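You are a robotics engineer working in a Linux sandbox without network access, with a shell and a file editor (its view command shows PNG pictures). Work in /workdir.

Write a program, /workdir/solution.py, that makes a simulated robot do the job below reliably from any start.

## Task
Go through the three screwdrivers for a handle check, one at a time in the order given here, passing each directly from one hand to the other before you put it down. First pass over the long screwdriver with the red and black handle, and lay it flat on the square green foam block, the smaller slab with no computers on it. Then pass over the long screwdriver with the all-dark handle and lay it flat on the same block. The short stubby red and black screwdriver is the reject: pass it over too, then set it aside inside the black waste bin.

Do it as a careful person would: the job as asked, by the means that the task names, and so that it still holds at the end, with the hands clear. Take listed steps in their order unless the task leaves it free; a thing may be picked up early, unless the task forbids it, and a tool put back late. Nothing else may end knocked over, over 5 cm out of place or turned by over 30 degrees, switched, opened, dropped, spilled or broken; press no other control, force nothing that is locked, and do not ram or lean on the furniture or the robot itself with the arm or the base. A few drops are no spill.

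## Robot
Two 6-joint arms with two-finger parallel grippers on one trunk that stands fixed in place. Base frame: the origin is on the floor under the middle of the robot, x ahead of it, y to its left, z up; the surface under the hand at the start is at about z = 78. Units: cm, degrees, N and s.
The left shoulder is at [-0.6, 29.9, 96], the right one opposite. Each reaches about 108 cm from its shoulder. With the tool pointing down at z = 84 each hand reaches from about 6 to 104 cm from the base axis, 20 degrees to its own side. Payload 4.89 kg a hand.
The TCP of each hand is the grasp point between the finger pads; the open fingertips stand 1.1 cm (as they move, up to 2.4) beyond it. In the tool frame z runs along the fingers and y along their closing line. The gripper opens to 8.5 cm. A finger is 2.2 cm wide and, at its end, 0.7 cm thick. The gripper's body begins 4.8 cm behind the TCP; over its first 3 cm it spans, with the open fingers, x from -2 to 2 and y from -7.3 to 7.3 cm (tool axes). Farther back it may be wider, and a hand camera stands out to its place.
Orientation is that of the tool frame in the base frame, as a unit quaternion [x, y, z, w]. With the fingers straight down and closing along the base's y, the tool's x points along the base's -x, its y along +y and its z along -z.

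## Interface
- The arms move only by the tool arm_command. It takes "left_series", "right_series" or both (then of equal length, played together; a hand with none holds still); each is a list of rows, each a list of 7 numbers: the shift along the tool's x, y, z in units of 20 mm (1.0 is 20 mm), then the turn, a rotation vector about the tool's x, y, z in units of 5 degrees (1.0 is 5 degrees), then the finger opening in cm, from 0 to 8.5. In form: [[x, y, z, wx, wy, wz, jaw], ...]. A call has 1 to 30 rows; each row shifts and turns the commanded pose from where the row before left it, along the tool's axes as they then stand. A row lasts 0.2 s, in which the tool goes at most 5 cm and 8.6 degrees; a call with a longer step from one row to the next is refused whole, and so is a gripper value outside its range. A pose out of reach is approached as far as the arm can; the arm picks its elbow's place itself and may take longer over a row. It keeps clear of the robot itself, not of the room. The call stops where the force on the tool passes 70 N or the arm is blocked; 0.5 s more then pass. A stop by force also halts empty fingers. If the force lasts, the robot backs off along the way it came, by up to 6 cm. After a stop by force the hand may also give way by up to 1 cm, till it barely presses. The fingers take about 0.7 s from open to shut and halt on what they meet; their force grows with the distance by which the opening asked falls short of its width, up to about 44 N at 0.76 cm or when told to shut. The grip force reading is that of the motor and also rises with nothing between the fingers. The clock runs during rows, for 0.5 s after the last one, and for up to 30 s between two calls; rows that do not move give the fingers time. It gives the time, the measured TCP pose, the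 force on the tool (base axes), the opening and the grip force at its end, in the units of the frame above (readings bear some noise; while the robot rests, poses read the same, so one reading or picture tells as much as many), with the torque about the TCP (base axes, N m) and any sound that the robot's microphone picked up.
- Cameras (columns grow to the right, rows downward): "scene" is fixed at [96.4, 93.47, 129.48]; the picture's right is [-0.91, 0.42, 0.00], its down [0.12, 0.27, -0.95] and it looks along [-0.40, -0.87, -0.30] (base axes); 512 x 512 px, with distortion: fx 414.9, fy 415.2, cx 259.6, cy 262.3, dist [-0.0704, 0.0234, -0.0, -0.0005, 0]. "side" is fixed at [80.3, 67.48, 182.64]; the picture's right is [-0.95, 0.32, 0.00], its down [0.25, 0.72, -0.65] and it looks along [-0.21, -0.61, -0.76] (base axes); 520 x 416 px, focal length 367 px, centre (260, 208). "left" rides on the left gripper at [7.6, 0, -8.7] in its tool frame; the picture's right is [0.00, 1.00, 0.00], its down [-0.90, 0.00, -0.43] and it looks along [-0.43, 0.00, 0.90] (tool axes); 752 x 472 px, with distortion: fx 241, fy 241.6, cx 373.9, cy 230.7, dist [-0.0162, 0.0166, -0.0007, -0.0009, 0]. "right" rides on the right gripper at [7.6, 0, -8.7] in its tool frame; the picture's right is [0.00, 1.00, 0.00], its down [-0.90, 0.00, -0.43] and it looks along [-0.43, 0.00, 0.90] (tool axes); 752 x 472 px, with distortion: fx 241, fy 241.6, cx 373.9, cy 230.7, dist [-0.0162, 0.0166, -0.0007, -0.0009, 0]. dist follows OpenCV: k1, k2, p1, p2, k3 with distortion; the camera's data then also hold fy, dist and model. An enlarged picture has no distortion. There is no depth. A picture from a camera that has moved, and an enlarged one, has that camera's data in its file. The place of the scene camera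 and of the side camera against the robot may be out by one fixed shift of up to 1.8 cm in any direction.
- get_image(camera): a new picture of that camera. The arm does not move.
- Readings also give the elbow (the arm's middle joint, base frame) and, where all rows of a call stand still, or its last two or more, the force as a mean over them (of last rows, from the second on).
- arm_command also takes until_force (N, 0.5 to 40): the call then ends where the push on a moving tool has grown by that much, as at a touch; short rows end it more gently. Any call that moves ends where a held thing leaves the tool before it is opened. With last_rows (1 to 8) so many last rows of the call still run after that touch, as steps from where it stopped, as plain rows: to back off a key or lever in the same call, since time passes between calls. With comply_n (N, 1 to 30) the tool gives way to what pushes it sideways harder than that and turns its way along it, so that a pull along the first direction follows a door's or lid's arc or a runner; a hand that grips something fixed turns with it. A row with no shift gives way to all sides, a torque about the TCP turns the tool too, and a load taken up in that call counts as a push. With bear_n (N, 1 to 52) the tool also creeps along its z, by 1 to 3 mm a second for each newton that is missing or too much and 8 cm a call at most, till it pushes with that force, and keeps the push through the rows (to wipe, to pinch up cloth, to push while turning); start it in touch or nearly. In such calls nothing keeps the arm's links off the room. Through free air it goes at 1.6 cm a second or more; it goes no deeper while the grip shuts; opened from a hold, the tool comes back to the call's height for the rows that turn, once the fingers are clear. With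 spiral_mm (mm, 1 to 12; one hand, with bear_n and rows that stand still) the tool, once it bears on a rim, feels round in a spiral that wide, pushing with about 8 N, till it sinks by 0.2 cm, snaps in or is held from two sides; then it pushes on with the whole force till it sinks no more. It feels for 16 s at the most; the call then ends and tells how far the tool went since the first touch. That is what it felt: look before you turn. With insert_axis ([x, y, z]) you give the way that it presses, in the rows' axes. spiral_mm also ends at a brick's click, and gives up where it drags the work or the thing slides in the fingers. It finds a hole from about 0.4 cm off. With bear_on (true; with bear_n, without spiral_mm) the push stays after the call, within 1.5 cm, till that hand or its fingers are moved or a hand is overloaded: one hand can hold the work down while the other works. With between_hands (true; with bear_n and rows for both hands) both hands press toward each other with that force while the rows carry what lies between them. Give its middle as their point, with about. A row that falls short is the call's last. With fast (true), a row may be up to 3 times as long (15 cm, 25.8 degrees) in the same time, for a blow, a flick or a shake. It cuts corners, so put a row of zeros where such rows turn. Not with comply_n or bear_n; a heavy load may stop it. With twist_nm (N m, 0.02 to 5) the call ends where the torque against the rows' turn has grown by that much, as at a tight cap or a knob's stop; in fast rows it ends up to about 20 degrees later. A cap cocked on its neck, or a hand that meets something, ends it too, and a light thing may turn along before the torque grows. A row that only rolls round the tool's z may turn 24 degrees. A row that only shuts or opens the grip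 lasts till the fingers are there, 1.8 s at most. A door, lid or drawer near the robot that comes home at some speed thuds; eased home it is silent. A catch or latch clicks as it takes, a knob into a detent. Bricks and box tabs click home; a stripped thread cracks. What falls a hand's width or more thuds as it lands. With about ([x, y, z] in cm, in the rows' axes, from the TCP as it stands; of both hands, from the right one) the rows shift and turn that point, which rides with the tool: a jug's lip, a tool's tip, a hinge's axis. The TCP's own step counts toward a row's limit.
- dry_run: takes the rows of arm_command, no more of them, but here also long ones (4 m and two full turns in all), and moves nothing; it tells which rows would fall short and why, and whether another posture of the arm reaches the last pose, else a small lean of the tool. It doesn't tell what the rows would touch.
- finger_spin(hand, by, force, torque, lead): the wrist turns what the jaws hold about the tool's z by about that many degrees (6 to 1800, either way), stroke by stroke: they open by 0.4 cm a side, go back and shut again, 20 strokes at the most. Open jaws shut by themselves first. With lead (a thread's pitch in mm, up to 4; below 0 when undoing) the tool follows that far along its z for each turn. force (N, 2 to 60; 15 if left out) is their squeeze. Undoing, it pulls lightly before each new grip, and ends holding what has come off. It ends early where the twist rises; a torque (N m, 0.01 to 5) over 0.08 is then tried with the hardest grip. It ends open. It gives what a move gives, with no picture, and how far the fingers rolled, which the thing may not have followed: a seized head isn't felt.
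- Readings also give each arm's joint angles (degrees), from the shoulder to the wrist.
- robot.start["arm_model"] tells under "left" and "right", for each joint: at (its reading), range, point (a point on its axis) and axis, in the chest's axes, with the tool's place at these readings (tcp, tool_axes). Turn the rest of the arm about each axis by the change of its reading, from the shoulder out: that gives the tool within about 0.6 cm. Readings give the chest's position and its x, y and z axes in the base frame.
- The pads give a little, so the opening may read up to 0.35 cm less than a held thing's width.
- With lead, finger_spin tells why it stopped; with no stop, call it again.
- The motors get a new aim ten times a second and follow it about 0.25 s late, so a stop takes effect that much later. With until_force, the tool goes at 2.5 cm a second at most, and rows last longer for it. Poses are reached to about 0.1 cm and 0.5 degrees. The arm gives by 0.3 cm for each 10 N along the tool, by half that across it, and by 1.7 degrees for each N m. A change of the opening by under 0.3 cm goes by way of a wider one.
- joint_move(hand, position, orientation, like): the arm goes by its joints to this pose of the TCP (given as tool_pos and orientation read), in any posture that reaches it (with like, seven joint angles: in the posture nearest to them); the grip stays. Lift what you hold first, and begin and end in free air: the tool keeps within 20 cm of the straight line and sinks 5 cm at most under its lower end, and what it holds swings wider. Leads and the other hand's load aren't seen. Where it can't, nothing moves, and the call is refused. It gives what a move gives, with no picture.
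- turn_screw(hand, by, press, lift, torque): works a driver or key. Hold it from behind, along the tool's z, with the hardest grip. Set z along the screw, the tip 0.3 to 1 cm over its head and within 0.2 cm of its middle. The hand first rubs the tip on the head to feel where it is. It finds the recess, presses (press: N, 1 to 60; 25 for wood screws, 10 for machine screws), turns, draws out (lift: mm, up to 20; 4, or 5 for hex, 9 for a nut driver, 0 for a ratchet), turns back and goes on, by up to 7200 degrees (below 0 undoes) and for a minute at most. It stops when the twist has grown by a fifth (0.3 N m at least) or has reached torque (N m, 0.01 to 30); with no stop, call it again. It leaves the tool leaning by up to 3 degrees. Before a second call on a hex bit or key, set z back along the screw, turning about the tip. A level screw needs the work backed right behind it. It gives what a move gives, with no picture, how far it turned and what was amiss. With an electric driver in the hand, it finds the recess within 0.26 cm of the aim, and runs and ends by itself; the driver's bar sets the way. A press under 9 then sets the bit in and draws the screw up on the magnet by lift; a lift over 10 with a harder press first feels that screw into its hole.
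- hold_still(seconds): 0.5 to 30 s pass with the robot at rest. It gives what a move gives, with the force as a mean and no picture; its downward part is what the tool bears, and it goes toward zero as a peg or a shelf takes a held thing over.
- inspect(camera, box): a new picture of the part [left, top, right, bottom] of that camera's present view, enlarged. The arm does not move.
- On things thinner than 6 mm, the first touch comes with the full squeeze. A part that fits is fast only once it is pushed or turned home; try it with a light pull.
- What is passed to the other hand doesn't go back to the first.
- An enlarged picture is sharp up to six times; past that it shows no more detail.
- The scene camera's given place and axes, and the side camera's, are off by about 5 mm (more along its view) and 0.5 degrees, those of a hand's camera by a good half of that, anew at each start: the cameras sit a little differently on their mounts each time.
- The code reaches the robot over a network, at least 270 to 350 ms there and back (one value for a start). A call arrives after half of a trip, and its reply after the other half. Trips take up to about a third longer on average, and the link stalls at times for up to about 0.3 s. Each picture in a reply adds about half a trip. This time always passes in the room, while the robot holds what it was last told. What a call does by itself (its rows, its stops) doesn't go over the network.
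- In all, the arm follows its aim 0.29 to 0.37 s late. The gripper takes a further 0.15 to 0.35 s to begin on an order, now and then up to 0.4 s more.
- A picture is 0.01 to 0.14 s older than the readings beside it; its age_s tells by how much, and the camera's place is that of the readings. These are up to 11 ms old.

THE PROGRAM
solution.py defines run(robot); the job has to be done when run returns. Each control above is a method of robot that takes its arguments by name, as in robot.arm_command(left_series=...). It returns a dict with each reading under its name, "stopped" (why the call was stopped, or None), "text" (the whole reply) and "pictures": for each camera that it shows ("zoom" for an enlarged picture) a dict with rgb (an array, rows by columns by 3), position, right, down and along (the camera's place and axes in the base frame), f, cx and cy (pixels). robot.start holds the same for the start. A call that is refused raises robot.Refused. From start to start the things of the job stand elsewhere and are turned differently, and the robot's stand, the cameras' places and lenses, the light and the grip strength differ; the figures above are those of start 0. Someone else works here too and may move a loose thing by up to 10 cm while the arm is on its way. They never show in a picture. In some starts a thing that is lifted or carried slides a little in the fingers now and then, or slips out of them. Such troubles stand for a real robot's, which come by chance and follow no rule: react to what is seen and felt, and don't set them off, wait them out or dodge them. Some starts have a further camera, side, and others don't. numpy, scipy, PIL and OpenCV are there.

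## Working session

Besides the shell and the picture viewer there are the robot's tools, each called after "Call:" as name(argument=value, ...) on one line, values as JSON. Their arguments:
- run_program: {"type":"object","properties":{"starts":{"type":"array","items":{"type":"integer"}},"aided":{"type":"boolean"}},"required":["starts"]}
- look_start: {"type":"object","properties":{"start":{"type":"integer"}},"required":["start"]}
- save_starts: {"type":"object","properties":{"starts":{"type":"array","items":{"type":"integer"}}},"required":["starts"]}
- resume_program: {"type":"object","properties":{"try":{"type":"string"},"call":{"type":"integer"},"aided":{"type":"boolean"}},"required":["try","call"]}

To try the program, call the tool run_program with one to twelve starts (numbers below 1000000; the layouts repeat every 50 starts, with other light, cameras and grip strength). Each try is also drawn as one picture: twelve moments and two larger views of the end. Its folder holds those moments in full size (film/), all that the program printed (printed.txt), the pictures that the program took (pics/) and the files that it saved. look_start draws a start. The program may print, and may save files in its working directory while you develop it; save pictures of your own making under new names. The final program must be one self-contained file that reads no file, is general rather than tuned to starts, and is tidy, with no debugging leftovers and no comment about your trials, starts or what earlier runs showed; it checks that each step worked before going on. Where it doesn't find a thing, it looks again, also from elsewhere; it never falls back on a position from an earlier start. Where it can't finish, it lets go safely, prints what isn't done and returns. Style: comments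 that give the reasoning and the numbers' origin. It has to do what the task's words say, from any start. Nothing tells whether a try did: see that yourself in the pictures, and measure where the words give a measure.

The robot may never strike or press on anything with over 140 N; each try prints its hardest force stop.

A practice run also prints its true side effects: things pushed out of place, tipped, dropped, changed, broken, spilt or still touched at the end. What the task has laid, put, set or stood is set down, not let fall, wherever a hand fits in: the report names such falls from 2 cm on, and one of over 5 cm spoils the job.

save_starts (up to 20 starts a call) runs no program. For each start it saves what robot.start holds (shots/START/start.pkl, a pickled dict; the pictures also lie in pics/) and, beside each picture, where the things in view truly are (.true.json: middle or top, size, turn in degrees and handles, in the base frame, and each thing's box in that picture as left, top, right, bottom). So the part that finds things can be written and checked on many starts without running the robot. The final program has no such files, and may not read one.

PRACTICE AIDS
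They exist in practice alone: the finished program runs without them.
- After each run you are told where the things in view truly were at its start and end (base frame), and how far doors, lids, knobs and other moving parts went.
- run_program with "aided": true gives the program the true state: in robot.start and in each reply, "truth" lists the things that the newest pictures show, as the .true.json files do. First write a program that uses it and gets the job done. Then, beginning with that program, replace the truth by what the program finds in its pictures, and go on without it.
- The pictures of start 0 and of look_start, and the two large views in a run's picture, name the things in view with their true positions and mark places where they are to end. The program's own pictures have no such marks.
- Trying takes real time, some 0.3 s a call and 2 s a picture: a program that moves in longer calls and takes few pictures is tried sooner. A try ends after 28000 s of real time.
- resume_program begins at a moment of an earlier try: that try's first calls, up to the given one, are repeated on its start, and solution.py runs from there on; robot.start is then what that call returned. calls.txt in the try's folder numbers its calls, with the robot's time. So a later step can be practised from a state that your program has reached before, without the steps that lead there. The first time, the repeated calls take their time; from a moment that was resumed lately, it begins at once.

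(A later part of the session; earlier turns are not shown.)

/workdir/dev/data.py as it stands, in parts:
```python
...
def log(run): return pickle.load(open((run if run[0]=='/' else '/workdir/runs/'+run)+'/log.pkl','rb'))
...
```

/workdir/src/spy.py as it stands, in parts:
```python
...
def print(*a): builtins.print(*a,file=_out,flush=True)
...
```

```bash
cd /workdir && cat src/d_vision.py
```

```text
# ---------------------------------------------------------------------------
# Seeing. Only the hand cameras are used: they are always there, and can be
# moved until nothing is in the way. A thing is first searched for in a map of
# the desk, then its shape is fitted to the pixels.
# ---------------------------------------------------------------------------

def soft(x):
    return 0.5 + 0.5 * np.tanh(x / 2)


def log_colours(picture):
    """Brightness, red against green, green against blue. Shade changes mostly the first."""
    r, g, b = np.log(cv2.GaussianBlur(picture["rgb"].astype(np.float32), (0, 0), 0.8) + 6).transpose(2, 0, 1)
    return np.dstack([g, r - g, g - b])


def project(picture, points):
    """Pixels of base-frame points, and whether they are in the picture."""
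    x, y, z = np.moveaxis((points - picture["position"]) @ camera_axes(picture), -1, 0)
    x, y = (np.clip(v / np.maximum(z, 0.1), -2, 2) for v in (x, y))
    k1, k2, p1, p2, k3 = picture.get("dist", np.zeros(5))
    rr = x * x + y * y
    gain = 1 + rr * (k1 + rr * (k2 + rr * k3))
    u = picture["cx"] + picture["f"] * (x * gain + 2 * p1 * x * y + p2 * (rr + 2 * x * x))
    v = picture["cy"] + picture.get("fy", picture["f"]) * (y * gain + 2 * p2 * x * y + p1 * (rr + 2 * y * y))
    height, width = picture["rgb"].shape[:2]
    return np.stack([u, v], -1), (z > 0.1) & (u >= 0) & (u <= width - 1) & (v >= 0) & (v <= height - 1)


def camera_axes(picture):
    return np.c_[picture["right"], picture["down"], picture["along"]]


def wood_colour(picture):
    """The camera's rendering of the desk, most of whose middle is bare."""
    x, y = np.meshgrid(np.arange(50.0, 72.0), np.arange(-30.0, 40.0))
    pixels, seen = project(picture, np.dstack([x, y, np.full_like(x, DESK)]))
    u, v = pixels[seen].astype(int).T
    return np.median(log_colours(picture)[v, u], axis=0)


def hand_boxes(opening):
    """Fingers, their links and the palm as boxes (low, high) in the tool frame, a little oversize."""
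    half = opening / 2
    boxes = [((-2.1, -7.4, -9.0), (2.1, 7.4, -5.3))]
    for k in (-1, 1):
        boxes += [((-1.3, k * (half - 0.1), -2.6), (1.3, k * (half + 1.5), fingertip(opening) + 0.2)),
                  ((-2.1, k * (min(half, 3.0) - 0.2), -6.0), (2.1, k * min(7.4, half + 4.5), -1.2))]
    return np.array(boxes)


def past_balls(origin, rays, balls):
    """For each ray and ball: how far along the ray it comes closest, and the square of that distance."""
    to = balls[:, :3] - origin
    along = np.maximum(rays @ to.T, 0)
    return along, np.maximum(np.sum(to * to, axis=1) - along ** 2, 0)


def past_bin(origin, rays, centre):
    """By how much each ray misses the bin; below 0 where it hits."""
    fall = np.minimum(rays[:, 2], -1e-3)
    rim, foot = ((z - origin[2]) / fall for z in (DESK + BIN_HEIGHT, DESK))
    flat, to = rays[:, :2], centre - origin[:2]
    closest = np.clip(flat @ to / (np.sum(flat * flat, axis=1) + 1e-9), np.maximum(rim, 0), foot)
    miss = []
    for t in (np.maximum(rim, 0), closest, foot):
        radius = np.interp(origin[2] + t * fall, (DESK, DESK + BIN_HEIGHT), (BIN_FOOT, BIN_RIM))
        miss.append(np.linalg.norm(flat * t[:, None] - to, axis=1) - radius)
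    return np.min(miss, axis=0)


class View:
    """A picture, with how red, dark and green each pixel is, and what of the robot is in it."""

    def __init__(self, picture, wood, camera, hands):
        """hands: for each hand, its pose, its opening and its arm's balls."""
        self.picture, self.camera, self.hands = picture, camera, hands
        self.origin = np.array(picture["position"], float)
        # Against wood, (light, a, b) measure about (-0.5, 0.55, -0.2) on the red
        # plastic, (-0.7, -0.08, -0.23) on the grips and (0.25, -0.27, -0.06) on the
        # foam. Wood itself lies along a = b / 2, and gets warmer in deep shade.
        self.tones = (log_colours(picture) - wood).astype(np.float32)
        light, a, b = self.tones.transpose(2, 0, 1)
        tint = a - b / 2
        red = soft((tint - 0.25) / 0.04) * soft((light + 2.0) / 0.1)
        green = soft((-0.13 - tint) / 0.025) * soft((b + 0.2) / 0.03) * soft((0.25 - b) / 0.04) * soft((light + 1.5) / 0.1)
        grey = soft((-0.115 - b + 0.16 * np.maximum(0, -0.6 - light)) / 0.025) * soft((-0.1 - light) / 0.06)
        dark = np.maximum(grey, soft((-1.7 - light) / 0.1)) * (1 - red) * (1 - green)
        self.colours = np.dstack([red, dark, green]).astype(np.float32)

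    def blocked(self, rays, bin_xy):
        """How far each ray goes before it meets the robot or the bin; infinite if it doesn't."""
        free = np.full(len(rays), np.inf)
        if bin_xy is not None:
            free[past_bin(self.origin, rays, bin_xy) < 0.8] = np.linalg.norm(bin_xy - self.origin[:2]) + BIN_RIM
        for hand, (pose, opening, balls) in self.hands.items():
            local = rays @ pose.R + 1e-9
            for box in hand_boxes(opening):
                t = (box - (self.origin - pose.p) @ pose.R)[:, None] / local
                enter, leave = np.maximum(t.min(axis=0).max(axis=1), 0), t.max(axis=0).min(axis=1)
                free = np.minimum(free, np.where(enter < leave, enter, np.inf))
            if hand != self.camera:
                along, squared = past_balls(self.origin, rays, balls[6:])
                free = np.minimum(free, np.where(squared < (balls[6:, 3] + 0.3) ** 2, along, np.inf).min(axis=1))
        return free

    def on_level(self, x, y, z, bin_xy):
        """The colours on a grid of points at height z, and how well each point is seen."""
        points = np.dstack([x, y, np.full_like(x, z)])
        pixels, seen = project(self.picture, points)
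        rays = (points - self.origin)[seen]
        distance = np.linalg.norm(rays, axis=1)
        weight = np.zeros(x.shape)
        weight[seen] = np.isinf(self.blocked(rays / distance[:, None], bin_xy)) * (rays[:, 2] / distance) ** 4
        return cv2.remap(self.colours, pixels.astype(np.float32), None, cv2.INTER_LINEAR), weight

    def around(self, balls, bin_xy, count=3000):
        """About count pixels on some balls, or None if they are out of view."""
        corners = balls[:, None, :3] + balls[:, None, 3:] * np.vstack([np.eye(3), -np.eye(3)])
        height, width = self.colours.shape[:2]
        pixels = project(self.picture, corners.reshape(-1, 3))[0]
        low, high = np.maximum(pixels.min(axis=0), 0), np.minimum(pixels.max(axis=0), (width - 1, height - 1))
        if np.any(high - low < 2):
            return None
        stride = max(0.5, np.sqrt(np.prod(high - low) / count))
        grid = np.dstack(np.meshgrid(*(np.arange(a, b, stride) for a, b in zip(low, high)))).astype(np.float32)
        colours = cv2.remap(cv2.GaussianBlur(self.colours, (0, 0), stride / 2), grid, None, cv2.INTER_LINEAR)
        p = self.picture
        lens = np.array([[p["f"], 0, p["cx"]], [0, p.get("fy", p["f"]), p["cy"]], [0, 0, 1]], float)
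        flat = cv2.undistortPoints(grid.reshape(-1, 1, 2), lens, np.array(p.get("dist", np.zeros(5)), float))[:, 0]
        rays = np.c_[flat, np.ones(len(flat))] @ camera_axes(p).T
        rays /= np.linalg.norm(rays, axis=1)[:, None]
        along, squared = past_balls(self.origin, rays, balls)
        depth = along[np.arange(len(rays)), np.argmin(squared, axis=1)]
        # The robot and the bin are as dark as a grip, so dark tells nothing even in front of them.
        free = self.blocked(rays, bin_xy)
        trust = np.c_[free > depth - 0.5, np.isinf(free), np.isinf(free)]
        keep = np.any(squared < balls[:, 3] ** 2, axis=1) & trust[:, 0]
        if keep.sum() < 30:
            return None
        pitch = np.median(depth[keep]) / p["f"]
        return Patch(self.origin, rays[keep], colours.reshape(-1, 3)[keep], trust[keep],
                     0.6 * max(stride, 1.0) * pitch, (stride * pitch) ** 2)


# blur: how soft an edge looks (cm); area: what one ray stands for (cm^2)
Patch = namedtuple("Patch", "origin rays colours trust blur area")
Fit = namedtuple("Fit", "found match seen")


def fit_shape(views, shape, guess, spread, bin_xy, reach):
    """Least-squares fit of a shape's parameters to the pixels, from a guess that is good to about spread.

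    shape.balls bounds the shape, shape.observed picks the colours that count and
    shape.paint gives those that it would show. The first round looks reach cm
    beyond the guess with soft edges, the second close round the result with
    sharp ones. match is the overlap of painted and seen colour over their
    union; seen is the most that any view had of the shape (cm^2).
    """
    guess, spread = np.array(guess, float), np.array(spread, float)
    steps = np.zeros(len(guess))
    for margin, least_blur in ((reach + 0.8, reach / 6), (0.8, 0.0)):
        balls = shape.balls(guess + spread * steps) + [0, 0, 0, margin]
        patches = [patch for patch in (view.around(balls, bin_xy) for view in views) if patch]
        if not patches:
            return Fit(guess, 0.0, 0.0)
        observed = [shape.observed(patch) for patch in patches]

        def painted(steps):
            for patch, (colours, trust) in zip(patches, observed):
                paint = shape.paint(guess + spread * steps, patch.origin, patch.rays, max(least_blur, patch.blur))
                yield paint * trust, colours * trust, patch.area

        def misfit(steps):
            # A step of one spread costs as much as a wrong square of 4 mm.
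            return np.concatenate([0.4 * steps] + [(a - b).ravel() * np.sqrt(area) for a, b, area in painted(steps)])

        steps = least_squares(misfit, steps, ftol=1e-3, max_nfev=25).x
    both, either, seen = np.array([(np.minimum(a, b).sum() * area, np.maximum(a, b).sum() * area, a.sum() * area)
                                   for a, b, area in painted(steps)]).T
    return Fit(guess + spread * steps, both.sum() / (either.sum() + 1e-9), seen.max())


class HandleShape:
    """A screwdriver's handle, moved from a given line: along it, aside, up, in yaw and in rise, about the point s.

    It is painted as a row of balls in a space stretched along its axis, which
    keeps its blunt ends blunt.
    """
    STRETCH = 2.6

    def __init__(self, driver, line, s, aside):
        self.driver, self.line, self.s, self.aside = driver, line, s, aside
        end = driver.profile[-1][0]
        self.along = np.linspace(0.45, end - 0.45, int(end / 0.36))
        outline = np.linspace(0, end, 100)
        apart = self.STRETCH * (self.along[:, None] - outline)
        self.radius = np.minimum(np.hypot(apart, radius_at(driver, outline)).min(axis=1),
                                 self.STRETCH * np.minimum(self.along, end - self.along))

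    def moved(self, p):
        up = np.cross(self.line.axis, self.aside)
        axis = np.c_[self.line.axis, self.aside, up] @ heading(p[3], p[4])
        return Line(point_on(self.line, self.s + p[0]) + p[1] * self.aside + p[2] * up - self.s * axis, axis)

    def balls(self, p):
        return np.c_[point_on(self.moved(p), self.along), self.radius][::2]

    def observed(self, patch):
        return patch.colours[:, :2], patch.trust[:, :2]

    def paint(self, p, origin, rays, blur):
        line = self.moved(p)
        stretch = np.eye(3) + (self.STRETCH - 1) * np.outer(line.axis, line.axis)
        origin, rays = (origin - line.butt) @ stretch, rays @ stretch
        rays = rays / np.linalg.norm(rays, axis=1)[:, None]
        along, squared = past_balls(origin, rays, np.outer(self.STRETCH * self.along, line.axis))
        miss = np.sqrt(squared) - self.radius
        depth = along - np.sqrt(np.maximum(self.radius ** 2 - squared, 0))
        first = depth[np.arange(len(rays)), np.argmin(depth + 50 * np.maximum(miss, 0), axis=1)]
        red = redness(self.driver, (origin @ line.axis + first * (rays @ line.axis)) / self.STRETCH, blur)
        return soft(-miss.min(axis=1) / blur)[:, None] * np.c_[red, 1 - red]


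def redness(driver, s, blur):
    """1 where the handle is red: at both ends, if at all."""
    if driver.grip is None:
        return np.zeros_like(s)
    return soft((driver.grip[0] - s) / blur) + soft((s - driver.grip[1]) / blur)


class FoamShape:
    """The block at (x, y, yaw). What lies on it hides it, so red and dark pixels don't count."""

    def balls(self, p):
        corners = itertools.product((-5.5, 0, 5.5), (-4.1, 0, 4.1))
        return np.array([[*(p[:2] + a * heading(p[2])[:2] + b * heading(p[2] + 90)[:2]), DESK + 1.2, 4.9]
                         for a, b in corners])

    def observed(self, patch):
        red, dark, green = patch.colours.T
        return green, patch.trust[:, 2] * np.clip(1 - red - dark, 0, 1)

    def paint(self, p, origin, rays, blur):
        axes, miss = np.c_[heading(p[2]), heading(p[2] + 90)][:2], []
        for z in DESK + FOAM_SIZE[2] * np.array([0, 0.5, 1]):
            hit = origin[:2] + rays[:, :2] * ((z - origin[2]) / np.minimum(rays[:, 2:], -1e-3))
            miss.append(np.max(np.abs((hit - p[:2]) @ axes) - np.array(FOAM_SIZE[:2]) / 2, axis=1))
        return soft(-np.min(miss, axis=0) / blur)


class BinShape:
    """The bin at (x, y): dark inside and out."""

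    def balls(self, p):
        return np.array([[*p, DESK + z, BIN_RIM + 2.5] for z in (5, 10, 15, 20, 24)])

    def observed(self, patch):
        return patch.colours[:, 1], patch.trust[:, 1]

    def paint(self, p, origin, rays, blur):
        return soft(-past_bin(origin, rays, p) / blur)


CELL = 0.4
MAP_X, MAP_Y = np.meshgrid(np.arange(28.0, 104.0, CELL), np.arange(-66.0, 64.0, CELL))   # all that a hand can reach


def desk_map(views, z, bin_xy):
    """Red, dark and green on the level z, mostly from the view that looks down on each place most steeply."""
    levels = [view.on_level(MAP_X, MAP_Y, z, bin_xy) for view in views]
    total = sum(weight for _, weight in levels) + 1e-6
    return (sum(colours * weight[..., None] for colours, weight in levels) / total[..., None]).astype(np.float32)


def best_places(maps, stencil, size, yaws, count):
    """Where a stencil fits the maps best, as (score, xy, yaw); stencil(along, across) gives one weight per map."""
    x, y = np.meshgrid(*[np.arange(-int(size / CELL), int(size / CELL) + 1) * CELL] * 2)
    scores = []
    for yaw in yaws:
        c, s, _ = heading(yaw)
        scores.append(sum(cv2.filter2D(layer, -1, weights.astype(np.float32), borderType=cv2.BORDER_CONSTANT)
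                          for layer, weights in zip(maps, stencil(c * x + s * y, c * y - s * x))))
    best, turn = np.max(scores, axis=0), np.argmax(scores, axis=0)
    places = []
    for _ in range(count):
        at = np.unravel_index(np.argmax(best), best.shape)
        places.append((best[at], np.array([MAP_X[at], MAP_Y[at]]), yaws[turn[at]]))
        best[np.hypot(MAP_X - MAP_X[at], MAP_Y - MAP_Y[at]) < 5] = -1
    return places


def handle_places(colours, driver):
    """Likely places of a handle's middle: its own colours within its outline, and neither round it."""
    end = driver.profile[-1][0]

    def stencil(along, across):
        s = along + end / 2
        outside = np.maximum(np.abs(across) - radius_at(driver, np.clip(s, 1.0, end - 0.5)), np.abs(along) - end / 2)
        inside, ring = outside < 0, (outside > 0.8) & (outside < 2.0)
        red = redness(driver, s, 0.2)
        parts = [inside * red, inside * (1 - red)]
        if driver.grip is None:
            return [-1.0 * inside / inside.sum() - ring / ring.sum(), inside / inside.sum() - 1.5 * ring / ring.sum()]
        return [0.5 * part / part.sum() - 0.25 * other / other.sum() - ring / ring.sum()
                for part, other in (parts, parts[::-1])]

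    return best_places([colours[..., 0], colours[..., 1]], stencil, end / 2 + 3, range(0, 360, 12), 3)


def foam_places(colours):
    """Likely places of the block: green within its outline and not round it, which rules out the larger slab."""
    def stencil(along, across):
        outside = np.maximum(np.abs(along) - FOAM_SIZE[0] / 2, np.abs(across) - FOAM_SIZE[1] / 2)
        inside, ring = outside < 0, (outside > 1.5) & (outside < 4.0)
        return [inside / inside.sum() - 2.0 * ring / ring.sum()]

    return best_places([colours[..., 2]], stencil, 16, range(0, 180, 10), 2)


def bin_place(views):
    """The rough place of the bin: where dark shows at every height of it, and not round its foot."""
    x, y = np.meshgrid(*[np.arange(-45, 46) * CELL] * 2)
    r = np.hypot(x, y)
    disc, ring = r < BIN_FOOT, (r > BIN_RIM + 1) & (r < BIN_RIM + 5)
    dark = np.min([desk_map(views, DESK + z, None)[..., 1] for z in (1, 10, 20)], axis=0)
    return best_places([dark], lambda *_: [disc / disc.sum() - 0.5 * ring / ring.sum()], 18, [0], 1)[0][1]


def fit_lying(views, driver, line, bin_xy, reach, level=True):
    """A lying screwdriver's line, refined; unless level, its height and slope are in doubt too."""
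    shape = HandleShape(driver, line, driver.profile[-1][0] / 2, unit(np.cross(UP, line.axis)))
    fit = fit_shape(views, shape, np.zeros(5), (3, 3, 0.01, 30, 0.1) if level else (3, 3, 1.5, 30, 12), bin_xy, reach)
    return fit._replace(found=shape.moved(fit.found))


def shaft_shows(view, driver, line):
    """How clearly a thin line runs where the shaft would: steel mirrors the wood, but has a glint and dark edges."""
    s = np.linspace(driver.profile[-1][0] + 0.6, driver.length - 0.6, 24)
    across = unit(np.cross(line.axis, point_on(line, s[12]) - view.origin))
    points = point_on(line, s)[:, None] + np.multiply.outer(np.arange(-1.4, 1.45, 0.1), across)
    pixels, seen = project(view.picture, points)
    tones = cv2.remap(view.tones, pixels.astype(np.float32), None, cv2.INTER_LINEAR) * [1, 3, 3]
    # Each point against the nearer in colour of those 5 mm to either side, so that a plain edge doesn't count.
    odd = np.minimum(*(np.linalg.norm(tones[:, 5:-5] - side, axis=2) for side in (tones[:, :-10], tones[:, 10:])))
    odd = cv2.dilate(odd * seen[:, 5:-5], np.ones((1, 5)))
    return np.max(np.mean(np.minimum(odd, 0.6), axis=0))
```

```bash
cd /workdir && cat src/spy.py src/aided_job.py dev/data.py dev/vis.py dev/t_survey.py dev/t_hover.py dev/t_zoom.py
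```

```text
import json, time, builtins
_out=open('out.txt','w')
def print(*a): builtins.print(*a,file=_out,flush=True)
KEY={RED.name:'flat',DARK.name:'cross',STUBBY.name:'stubby'}
np.set_printoptions(precision=2,suppress=True)
class Spy:
    def __init__(s,robot): s.r=robot; s.start=robot.start; s.Refused=robot.Refused; s.last=robot.start; s.T={}; s.log=[]; s.note(robot.start); s.tag=''; s.n=0; s.trace=[]
    def note(s,r):
        for o in r.get('truth') or []:
            k=o['name'].split()[0]
            if o['name'] in ('foam block','waste bin') or o['name'].endswith(' screwdriver'): s.T[k]=o
    def __getattr__(s,n):
        def f(**kw):
            r=getattr(s.r,n)(**kw); s.n+=1
            if r.get('pictures'):
                s.note(r)
                pic=dict(list(r['pictures'].values())[0])
                s.log.append(dict(tag=s.tag,n=s.n,call=n,kw=kw,pic=pic,truth=r.get('truth'),T=dict(s.T),readings={k:v for k,v in s.last.items() if k not in ('pictures','text','truth')}))
            else:
                s.last=r
                s.note(r); s.trace.append(dict(n=s.n,tag=s.tag,T=dict(s.T),seen=[o['name'] for o in r.get('truth') or []],all=r.get('truth'),readings={k:v for k,v in r.items() if k not in ('pictures','text','truth')}))
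                extra=[l for l in r['text'].split('\n') if not l.startswith(('clock','left_','right_','chest','left joints','right joints','truth','stopped'))]
                if r['stopped'] or extra: print('   !',s.n,r['clock'],(r['stopped'] or '')[:110],extra,r['left_width'],r['right_width'])
            return r
        return f
def run(robot):
    import pickle
    spy=Spy(robot)
    try: aided(spy)
    finally: pickle.dump(spy.log,open('log.pkl','wb')); pickle.dump(spy.trace,open('trace.pkl','wb'))
def aided(robot):
    H=Hands(robot); T=robot.T
    def look(tag,*cams):
        robot.tag=tag
        for c in cams: robot.get_image(camera=c)
    def zoom(tag,hand,P,half):
        pic=robot.log[[i for i,l in enumerate(robot.log) if l['call']=='get_image' and l['kw']['camera']==hand][-1]]['pic']
        d=P-pic['position']; z=d@pic['along']; u=pic['f']*(d@pic['right'])/z+pic['cx']; v=pic['f']*(d@pic['down'])/z+pic['cy']; r=half*pic['f']/z
        robot.tag=tag
        robot.inspect(camera=hand,box=[int(max(0,u-r)),int(max(0,v-r)),int(min(751,u+r)),int(min(471,v+r))])
    binxy=lambda: np.array(T['waste']['centre'][:2])
    foam=lambda: Foam(np.array(T['foam']['centre'][:2]),T['foam']['yaw']+90-11)
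    def lying(d):
        o=T[KEY[d.name]]; return resting(d,d.length/2,o['centre'][:2],o['yaw'],DESK if o['centre'][2]<80.5 else DESK+2.5)
    def true_line(d):
        o=T[KEY[d.name]]; c=np.array(o['centre']); h=np.array(o['handles'][0]); a=unit(c-h)
        side=unit(np.cross(a,UP)); up=np.cross(side,a); a=turned(a,side,-d.slope*np.cos(np.radians(o['tilt'])))
        return Line(h-a*(d.length/2-np.linalg.norm(c-h)),a)
    def rel(tag,hand,d):
        o=T[KEY[d.name]]; P=H.pose(hand); t=in_tool(P,true_line(d)); w=H.load[hand][1]; s=held_at(w)
        print('  ',tag,hand,'t',H.readings['clock'],'grip pt off',point_on(t,s)-point_on(w,s),'axis off',t.axis-w.axis,'tilt',o['tilt'],'w',H.width(hand))
        return t
    def state(tag): print(tag,{k:(o['centre'],o['yaw'],o['tilt']) for k,o in T.items()})
    state('start')
    H.travel('right',stations('right')[0],binxy()); H.travel('left',stations('left')[0],binxy())
    look('survey','left','right'); state('survey')
    for d in (RED,DARK,STUBBY): zoom('zoom '+KEY[d.name],d.giver if d is not STUBBY else 'right',np.array(T[KEY[d.name]]['centre']),15)
    near=np.mean([T[k]['centre'][0] for k in ('flat','cross','stubby')])
    nb=None
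    for d in (RED,DARK,STUBBY):
      k=KEY[d.name]; g=d.giver; r=OTHER[g]
      for attempt in range(4):
       try:
        print('==',k)
        H.travel(r,stations(r)[1],binxy())
        for i in range(3):
            line=lying(d)
            if d is STUBBY: G=plan_any_pick(g,d,line,d.rear,binxy()); grip=BY_THE_SHAFT; hold=hold_of(grip,0.9)
            else: G,grip=plan_long(g,d,line,foam(),binxy(),nb); hold=laid_hold(d,grip)
            close=backed(G.pose,4); hover=raised(close,HOVER-4)
            H.travel(g,hover,binxy())
            look('hover '+k,g)
            if np.linalg.norm(lying(d).butt-line.butt)<0.5: break
            state('moved')
        H.set_jaw(g,wide_for(d,held_at(G.hold)))
        H.straight(g,close); look('close '+k,g)
        if np.linalg.norm(lying(d).butt-line.butt)>0.5: state('moved late'); H.straight(g,hover); continue
        H.straight(g,G.pose,0.5,until_force=8)
        H.set_jaw(g,0); H.load[g]=(d,G.hold)
        H.straight(g,raised(G.pose,9.5)); look('lifted '+k,g); rel('lifted',g,d)
        P=plan_pass(g,d,G.hold,hold,near,binxy())
        H.travel(g,P.giver,binxy()); H.travel(r,backed(P.taker,STAND_OFF),binxy())
        look('offer '+k,g,r); t=rel('offer',g,d)
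        H.set_jaw(r,wide_for(d,grip.s) if d is not STUBBY else 3.0)
        shift=point_on(in_base(H.pose(g),t),grip.s)-point_on(in_base(P.giver,G.hold),grip.s); print('   shift',shift)
        tp=Pose(P.taker.p+(shift if np.linalg.norm(shift)>0.5 else 0),P.taker.R)
        H.straight(r,backed(tp,3)); H.straight(r,tp,0.5,until_force=6); print('   taker err',H.pose(r).p-tp.p)
        H.set_jaw(r,0); look('both '+k,r,'scene'); rel('both',g,d)
        H.load[r]=(d,hold); rel('both',r,d); H.load[g]=None
        H.set_jaw(g,wide_for(d,held_at(G.hold))+0.6); H.straight(g,backed(P.giver,STAND_OFF)); H.set_jaw(g,OPEN)
        look('taken '+k,g,r); rel('taken',r,d)
        H.travel(g,stations(g)[0],binxy())
        if d is STUBBY:
            PP=plan_binning(r,d,hold,binxy()); H.travel(r,PP[0],binxy()); b0=binxy()
            look('overbin '+k,g,r); rel('overbin',r,d)
            if np.linalg.norm(b0-binxy())>0.3: state('bin moved'); PP=plan_binning(r,d,hold,binxy()); H.travel(r,PP[0],binxy())
            H.follow(r,PP[:-1],1.5); st=H.straight(r,raised(PP[-1],-1.0),0.2,until_force=4)
            look('inbin '+k,r); rel('inbin',r,d); print('   z',H.pose(r).p-PP[-1].p,T[k])
            H.load[r]=None; H.set_jaw(r,3.0)
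            H.follow(r,[H.pose(r)]+PP[-2::-1],1.5); H.set_jaw(r,OPEN); look('done '+k,r); print(T[k])
        else:
            for i in range(3):
                f0=foam(); L=plan_laying(r,d,hold,f0,binxy(),nb)[1]
                H.travel(r,raised(L,OVER_FOAM),binxy()); look('overfoam '+k,g,r); rel('overfoam',r,d)
                if np.linalg.norm(f0.xy-foam().xy)<0.3: break
                state('foam moved')
            H.straight(r,raised(L,1.2),1.0); H.straight(r,raised(L,-1.0),0.15,until_force=5)
            look('down '+k,r); rel('down',r,d); print('   z',H.pose(r).p-L.p,T[k])
            H.load[r]=None; H.set_jaw(r,wide_for(d,grip.s)-0.4); H.straight(r,backed(H.pose(r),5)); H.straight(r,raised(H.pose(r),5)); H.set_jaw(r,OPEN)
            look('done '+k,r); print(T[k]); nb=driver_balls(d,lying(d))
        H.travel(r,stations(r)[0],binxy()); look('after '+k,g,r); state('after')
        break
       except Slipped as e:
        print('SLIP',e,H.readings['clock'],H.pose(g).p,H.pose(r).p)
        for h in (g,r): H.set_jaw(h,OPEN); H.load[h]=None
        look('slipped '+k,g,r); state('slipped')
        for h in (g,r): H.travel(h,stations(h)[0],binxy())
        look('survey','left','right'); state('survey')
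import sys,pickle,glob,numpy as np
sys.path.insert(0,'/workdir/dev')
exec(open('/workdir/src/a_geometry.py').read())
from geo import project as gproject
from mont import mont
np.set_printoptions(precision=2,suppress=True,linewidth=170)
DRV={'flat':RED,'cross':DARK,'stubby':STUBBY}
RUNS=sorted(glob.glob('/workdir/runs/00[78]_*'))
def log(run): return pickle.load(open((run if run[0]=='/' else '/workdir/runs/'+run)+'/log.pkl','rb'))
def rpose(l,h): return Pose(np.array(l['readings'][h+'_tool_pos']),Rotation.from_quat(l['readings'][h+'_orientation']).as_matrix())
def true_line(l,k):
    d=DRV[k]; o=l['T'][k]; c=np.array(o['centre']); h=np.array(o['handles'][0])
    if o['tilt']==0 and c[2]<82.2 and (c[2]<79.7 or c[2]>81.9): return resting(d,d.length/2,c[:2],o['yaw'],DESK if c[2]<80.5 else DESK+2.5)
    a=unit(c-h); a=heading(o['yaw'],np.degrees(np.arcsin(a[2])))
    side=unit(np.cross(a,UP)); a=turned(a,side,-d.slope*np.cos(np.radians(o['tilt'])))
    return Line(h-a*(d.length/2-np.linalg.norm(c-h)),a)
def true_foam(l): return Foam(np.array(l['T']['foam']['centre'][:2]),l['T']['foam']['yaw']+76.7)
def true_bin(l): return np.array(l['T']['waste']['centre'][:2])
from data import *
exec(open('/workdir/src/c_plan.py').read()); exec(open('/workdir/src/d_vision.py').read())
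def woods(L):
    w={}
    for l in L:
        if l['call']=='get_image' and l['kw']['camera'] in('left','right') and l['kw']['camera'] not in w: w[l['kw']['camera']]=wood_colour(l['pic'])
    return w
def view(l,W):
    hands={}
    for h in('left','right'):
        p=rpose(l,h); w=l['readings'][h+'_width']; hands[h]=(p,w,arm_balls(h,p,w))
    return View(l['pic'],W[l['kw']['camera']],l['kw']['camera'],hands)
def allrays(v):
    p=v.picture; g=np.dstack(np.meshgrid(np.arange(0,p['rgb'].shape[1],2.),np.arange(0,p['rgb'].shape[0],2.))).astype(np.float32)
    lens=np.array([[p["f"],0,p["cx"]],[0,p.get("fy",p["f"]),p["cy"]],[0,0,1]],float)
    flat=cv2.undistortPoints(g.reshape(-1,1,2),lens,np.array(p.get("dist",np.zeros(5)),float))[:,0]
    r=np.c_[flat,np.ones(len(flat))]@camera_axes(p).T; return r/np.linalg.norm(r,axis=1)[:,None],g.shape[:2]
def classpic(v,b=None):
    r,sh=allrays(v); hid=np.isfinite(v.blocked(r,b)).reshape(sh)
    c=v.colours[::2,::2]; im=np.dstack([c[...,0]+c[...,1]*0.9,c[...,2]+c[...,1]*0.9,c[...,1]*0.9])*255
    im[hid]=im[hid]*0.5+np.array([0,0,120]); return im.clip(0,255).astype(np.uint8)
def label(im,t): im=np.ascontiguousarray(im); cv2.putText(im,t,(3,12),0,0.42,(255,255,0),1); return im
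def pick(L,tag,cam=None,i=0): return [l for l in L if l['tag']==tag and (cam is None or l['kw']['camera']==cam)][i]
def lineerr(a,b,s):
    d=point_on(a,s)-point_on(b,s); return np.array([d@b.axis,d@unit(np.cross(UP,b.axis)),d[2],(yaw_of(a.axis)-yaw_of(b.axis)+180)%360-180,np.degrees(np.arcsin(a.axis[2])-np.arcsin(b.axis[2]))])
def overlay(v,d,line,size=330,margin=2.0,txt=''):
    sh=HandleShape(d,line,3,unit(np.cross(UP,line.axis))); B=sh.balls(np.zeros(5))
    c=(B[:,None,:3]+(B[:,None,3:]+margin)*np.vstack([np.eye(3),-np.eye(3)])).reshape(-1,3); px=project(v.picture,c)[0]
    m=(px.min(0)+px.max(0))/2; r=min(240,(px.max(0)-px.min(0)).max()/2)
    g=np.dstack(np.meshgrid(np.linspace(m[0]-r,m[0]+r,size),np.linspace(m[1]-r,m[1]+r,size))).astype(np.float32); p=v.picture
    lens=np.array([[p["f"],0,p["cx"]],[0,p.get("fy",p["f"]),p["cy"]],[0,0,1]],float)
    flat=cv2.undistortPoints(g.reshape(-1,1,2),lens,np.array(p.get("dist",np.zeros(5)),float))[:,0]
    rays=np.c_[flat,np.ones(len(flat))]@camera_axes(p).T; rays/=np.linalg.norm(rays,axis=1)[:,None]
    pt=sh.paint(np.zeros(5),v.origin,rays,0.01).reshape(size,size,2)
    im=(255*(cv2.remap(p['rgb'],g,None,cv2.INTER_CUBIC)/255.)**0.7).astype(np.uint8)
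    for ch,col in((1,(0,255,255)),(0,(255,255,0))):
        cs,_=cv2.findContours((pt[...,ch]>0.5).astype(np.uint8),cv2.RETR_LIST,cv2.CHAIN_APPROX_NONE); cv2.drawContours(im,cs,-1,col,1)
    return label(im,txt)
from vis import *
import time
def lineerr(a,b,s):
    d=point_on(a,s)-point_on(b,s); return '%5.2f %5.2f %4.0f'%(d@b.axis,d@unit(np.cross(UP,b.axis)),(yaw_of(a.axis)-yaw_of(b.axis)+180)%360-180)
for run in RUNS[int(sys.argv[1])::2]:
    L=log(run); W=woods(L); l=L[0]; t=time.time()
    V=[view(L[0],W),view(L[1],W)]
    b0=bin_place(V); B=fit_shape(V,BinShape(),b0,(10,10),None,5); b=B.found
    out=f'{run[-7:]} bin {b0-true_bin(l)} {b-true_bin(l)} m{B.match:.2f}'
    P=foam_places(desk_map(V,DESK+2.5,b)); F=fit_shape(V,FoamShape(),[*P[0][1],P[0][2]],(5,5,30),b,2.5); tf=true_foam(l)
    out+=f' | foam {P[0][0]:.2f} {P[1][0]:.2f} {F.found[:2]-tf.xy} {(F.found[2]-tf.yaw+90)%180-90:.1f} m{F.match:.2f} {time.time()-t:.1f}s'
    print(out); M=desk_map(V,DESK+1.6,b); out='    '
    for k,d in DRV.items():
        P=handle_places(M,d); tl=true_line(l,k); end=d.profile[-1][0]
        fits=[fit_lying(V,d,resting(d,end/2,P[0][1],P[0][2]+turn,DESK),b,1.5) for turn in(0,180)]
        out+=f' {k[0]} {P[0][0]:.2f} {P[1][0]:.2f} [{lineerr(fits[0].found,tl,3)}] m{fits[0].match:.2f}/{fits[1].match:.2f} |'
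    print(out,'%.1fs'%(time.time()-t))
from vis import *
import time
rng=np.random.default_rng(0); E={}
for run in RUNS[int(sys.argv[1])::2]:
    L=log(run); W=woods(L)
    for k,d in DRV.items():
        for tag in('hover','close'):
            l=pick(L,tag+' '+k,i=-1); v=view(l,W); tl=true_line(l,k); end=d.profile[-1][0]; t=time.time()
            f=fit_lying([v],d,resting(d,end/2,point_on(tl,end/2)[:2]+rng.normal(size=2)*0.7,yaw_of(tl.axis)+rng.normal()*4,DESK),true_bin(l),1.5)
            E.setdefault((k,tag),[]).append([*lineerr(f.found,tl,3)[[0,1,3]],f.match,f.seen,time.time()-t])
pickle.dump(E,open('/tmp/e%s.pkl'%sys.argv[1],'wb'))
from vis import *
for run in RUNS[int(sys.argv[1])::2]:
    L=log(run); W=woods(L); out=run[-7:]
    for k,d in DRV.items():
        l=pick(L,'zoom '+k); v=view(l,W); tl=true_line(l,k); end=d.profile[-1][0]
        fits=[fit_lying([v],d,resting(d,end/2,point_on(tl,end/2)[:2]+[.5,-.5],yaw_of(tl.axis)+turn+5,DESK),true_bin(l),1.5) for turn in(0,180)]
        out+=f' | {k[0]} {lineerr(fits[0].found,tl,3)[[0,1,3]].round(1)} m{fits[0].match:.2f}/{fits[1].match:.2f} sh{shaft_shows(v,d,fits[0].found):.2f}/{shaft_shows(v,d,fits[1].found):.2f}'
    print(out)
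```

```bash
cd /workdir && cat dev/mont.py dev/show.py dev/summ.py; python -c "
import sys; sys.path.insert(0,'dev')
from data import *
L=log('008_start7')
print([(l['tag'],l['kw']['camera']) for l in L])
"; cat runs/008_start7/out.txt | cut -c1-200 | head -70
```

```text
import pickle,sys,cv2,numpy as np
def mont(ims,cols,path):
    h=max(i.shape[0] for i in ims); w=max(i.shape[1] for i in ims)
    rows=(len(ims)+cols-1)//cols
    M=np.zeros((rows*h,cols*w,3),np.uint8)
    for k,i in enumerate(ims):
        if i.ndim==2: i=np.dstack([i]*3)
        M[k//cols*h:k//cols*h+i.shape[0],k%cols*w:k%cols*w+i.shape[1]]=i
    cv2.imwrite(path,M[...,::-1])
if __name__=='__main__':
    cam=sys.argv[1]; ims=[]
    for s in map(int,sys.argv[3:]):
        d=pickle.load(open(f'shots/{s}/start.pkl','rb'))
        i=d['pictures'][cam]['rgb'].copy()
        cv2.putText(i,str(s),(5,25),0,0.8,(255,255,0),2)
        ims.append(i)
    mont(ims,int(sys.argv[2]),'dev/m.png')
import sys,pickle,cv2
sys.path.insert(0,'/workdir/dev')
from mont import mont
def log(run): return pickle.load(open(f'/workdir/runs/{run}/log.pkl','rb'))
if __name__=='__main__':
    L=log(sys.argv[1])
    if len(sys.argv)==2:
        print(' | '.join(f"{i} {l['tag']} {l['kw']['camera'][0]}" for i,l in enumerate(L))); sys.exit()
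    cols=int(sys.argv[2]); sc=float(sys.argv[3]); ims=[]
    for i in map(int,sys.argv[4:]):
        im=cv2.resize(L[i]['pic']['rgb'],None,fx=sc,fy=sc,interpolation=cv2.INTER_AREA)
        cv2.putText(im,f"{i} {L[i]['tag']} {L[i]['kw']['camera']}",(5,15),0,0.5,(255,255,0),1); ims.append(im)
    mont(ims,cols,'/workdir/dev/m.png')
import pickle,numpy as np
np.set_printoptions(precision=2,suppress=True,linewidth=200)
A,B=[pickle.load(open('/tmp/e%d.pkl'%i,'rb')) for i in(0,1)]
for k in A:
    e=np.array(A[k]+B.get(k,[])); print(*k,'mean',e.mean(0),'min',e.min(0),'max',e.max(0))
[('survey', 'left'), ('survey', 'right'), ('zoom flat', 'left'), ('zoom cross', 'right'), ('zoom stubby', 'right'), ('hover flat', 'left'), ('close flat', 'left'), ('lifted flat', 'left'), ('offer flat', 'left'), ('offer flat', 'right'), ('both flat', 'right'), ('both flat', 'scene'), ('taken flat', 'left'), ('taken flat', 'right'), ('overfoam flat', 'left'), ('overfoam flat', 'right'), ('down flat', 'right'), ('done flat', 'right'), ('after flat', 'left'), ('after flat', 'right'), ('hover cross', 'right'), ('close cross', 'right'), ('lifted cross', 'right'), ('offer cross', 'right'), ('offer cross', 'left'), ('both cross', 'left'), ('both cross', 'scene'), ('taken cross', 'right'), ('taken cross', 'left'), ('overfoam cross', 'right'), ('overfoam cross', 'left'), ('down cross', 'left'), ('done cross', 'left'), ('after cross', 'right'), ('after cross', 'left'), ('hover stubby', 'left'), ('close stubby', 'left'), ('lifted stubby', 'left'), ('offer stubby', 'left'), ('offer stubby', 'right'), ('both stubby', 'right'), ('both stubby', 'scene'), ('taken stubby', 'left'), ('taken stubby', 'right'), ('overbin stubby', 'left'), ('overbin stubby', 'right'), ('inbin stubby', 'right'), ('done stubby', 'right'),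 ('after stubby', 'left'), ('after stubby', 'right')]
start {'flat': ([56.7, 42.6, 79.5], -147.0, 0), 'foam': ([70.9, 2.9, 79.2], -80.0, 0), 'cross': ([52.9, -33.9, 79.5], 36.0, 0), 'stubby': ([44.3, -13.5, 79.6], 65.0, 0), 'waste': ([80.0, -31.4, 91.5],
survey {'flat': ([56.7, 42.6, 79.5], -147.0, 0), 'foam': ([70.9, 2.9, 79.2], -80.0, 0), 'cross': ([52.9, -33.9, 79.5], 36.0, 0), 'stubby': ([44.3, -13.5, 79.6], 65.0, 0), 'waste': ([80.0, -31.4, 91.5]
== flat
   lifted left t 28.9 grip pt off [-0.06 -0.05  0.13] axis off [ 0.01  0.02 -0.02] tilt 1 w 3.35
   offer left t 37.8 grip pt off [-0.07 -0.06  0.14] axis off [ 0.01  0.02 -0.01] tilt 1 w 3.35
   shift [ 0.27  0.14 -0.03]
   taker err [ 0.15  0.06 -0.12]
   both left t 48.4 grip pt off [-0.    0.07  0.09] axis off [-0.  0.  0.] tilt 1 w 3.35
   both right t 48.4 grip pt off [-0.12 -0.   -0.02] axis off [ 0. -0.  0.] tilt 1 w 3.22
   taken right t 56.1 grip pt off [-0.14 -0.02 -0.02] axis off [0.   0.02 0.  ] tilt 1 w 3.22
   overfoam right t 66.0 grip pt off [-0.1   0.    0.08] axis off [0.01 0.02 0.01] tilt 4 w 3.18
   ! 38 73.8 stopped in row 16 (right hand): the force on the tool changed by as much as was asked; the commanded pose now  [] 8.51 3.18
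   down right t 75.3 grip pt off [-0.04 -0.02  0.09] axis off [0.01 0.02 0.01] tilt 4 w 3.18
   z [-0.03 -0.05 -0.33] {'name': 'flat screwdriver', 'centre': [70.0, 6.3, 81.7], 'size': [21.4, 3.4, 3.1], 'yaw': 178.0, 'tilt': 4, 'foot_top_z': [79.9, 83.6], 'handles': [[76.1, 6.1, 81.8]]}
{'name': 'flat screwdriver', 'centre': [70.1, 6.3, 82.0], 'size': [21.4, 3.4, 3.1], 'yaw': 178.0, 'tilt': 0, 'foot_top_z': [80.5, 83.6], 'handles': [[76.2, 6.1, 82.0]]}
after {'flat': ([70.1, 6.3, 82.0], 178.0, 0), 'foam': ([71.0, 3.0, 79.2], -80.0, 0), 'cross': ([52.9, -33.9, 79.5], 36.0, 0), 'stubby': ([44.3, -13.5, 79.6], 65.0, 0), 'waste': ([80.0, -31.4, 91.5], 9
== cross
   lifted right t 111.5 grip pt off [ 0.08 -0.08 -0.01] axis off [-0.    0.02 -0.  ] tilt 6 w 3.26
   offer right t 122.0 grip pt off [ 0.14  0.02 -0.01] axis off [-0.    0.   -0.01] tilt 10 w 3.26
   shift [-0.2  -0.19 -0.04]
   taker err [0.02 0.15 0.09]
   both right t 132.2 grip pt off [ 0.1   0.04 -0.06] axis off [-0.    0.01 -0.  ] tilt 9 w 3.26
   both left t 132.2 grip pt off [-0.22 -0.    0.3 ] axis off [-0.    0.01 -0.  ] tilt 9 w 3.07
   taken left t 139.8 grip pt off [-0.23 -0.01  0.29] axis off [0.01 0.01 0.01] tilt 9 w 3.07
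   overfoam left t 149.2 grip pt off [-0.24  0.01  0.31] axis off [0.01 0.01 0.01] tilt 7 w 3.07
   ! 81 157.0 stopped in row 17 (left hand): the force on the tool changed by as much as was asked; the commanded pose now l [] 3.07 8.5
   down left t 158.6 grip pt off [-0.17  0.01  0.31] axis off [0.   0.   0.01] tilt 7 w 3.07
   z [-0.14 -0.02 -0.17] {'name': 'cross screwdriver', 'centre': [70.1, -0.4, 81.7], 'size': [20.4, 3.4, 3.1], 'yaw': 179.0, 'tilt': 7, 'foot_top_z': [79.7, 83.6], 'handles': [[75.8, -0.5, 81.7]]}
{'name': 'cross screwdriver', 'centre': [70.2, -0.6, 82.0], 'size': [20.4, 3.4, 3.1], 'yaw': 179.0, 'tilt': 0, 'foot_top_z': [80.5, 83.6], 'handles': [[75.8, -0.7, 82.0]]}
after {'flat': ([70.1, 6.2, 82.0], 178.0, 0), 'foam': ([70.9, 3.0, 79.2], -81.0, 0), 'cross': ([70.2, -0.6, 82.0], 179.0, 0), 'stubby': ([44.3, -13.5, 79.6], 65.0, 0), 'waste': ([80.0, -31.4, 91.5], 9
== stubby
   lifted left t 193.8 grip pt off [ 0.06 -0.04  0.21] axis off [-0.    0.01 -0.  ] tilt 0 w 3.56
   offer left t 208.5 grip pt off [ 0.1  -0.04  0.2 ] axis off [ 0.01 -0.06 -0.11] tilt 55 w 3.56
   shift [0.22 0.47 0.22]
   taker err [-0.13 -0.09  0.01]
   both left t 219.2 grip pt off [ 0.08 -0.05  0.18] axis off [ 0.01 -0.06 -0.06] tilt 54 w 3.56
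   both right t 219.2 grip pt off [-0.08  0.04  0.02] axis off [-0.07  0.02  0.05] tilt 54 w 0.56
   taken right t 227.2 grip pt off [-0.13  0.17  0.13] axis off [-0.09  0.03  0.08] tilt 53 w 0.56
   overbin right t 252.4 grip pt off [ 0.35  0.75 -0.18] axis off [-0.    0.15  0.01] tilt 107 w 0.56
   ! 124 264.5 stopped in row 26 (right hand): the force on the tool changed by as much as was asked; the commanded pose now  [] 8.52 0.56
   inbin right t 266.1 grip pt off [ 0.21  0.56 -0.15] axis off [-0.03  0.1   0.03] tilt 108 w 0.56
   z [-0.09  0.09 -0.74] {'name': 'stubby screwdriver', 'centre': [78.6, -31.8, 82.8], 'size': [9.5, 3.6, 3.3], 'yaw': -138.0, 'tilt': 108, 'foot_top_z': [77.5, 88.1], 'handles': [[79.7, -30.8, 80.7]]
{'name': 'stubby screwdriver', 'centre': [75.9, -33.6, 79.7], 'size': [9.5, 3.6, 3.3], 'yaw': -145.0, 'tilt': 114, 'foot_top_z': [76.5, 82.9], 'handles': [[77.9, -32.1, 80.2]]}
after {'flat': ([70.1, 6.2, 82.0], 178.0, 0), 'foam': ([70.9, 3.0, 79.2], -81.0, 0), 'cross': ([70.2, -0.6, 82.0], 179.0, 0), 'stubby': ([75.9, -33.6, 79.7], -145.0, 114), 'waste': ([80.0, -31.4, 91.5
```

View /workdir/start0/pics/000_side.png

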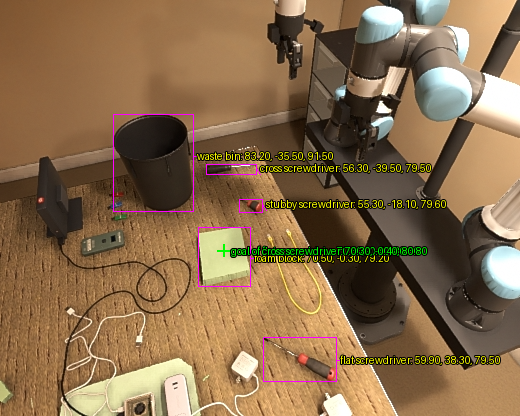

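```bash
cd /workdir && python dev/show.py 008_start7 4 0.55 7 8 9 12 13 14 15 17 18 23 24 29 30 32 33 34 38 39 43 44 45 46 47 49
```

```text
(no output)
```

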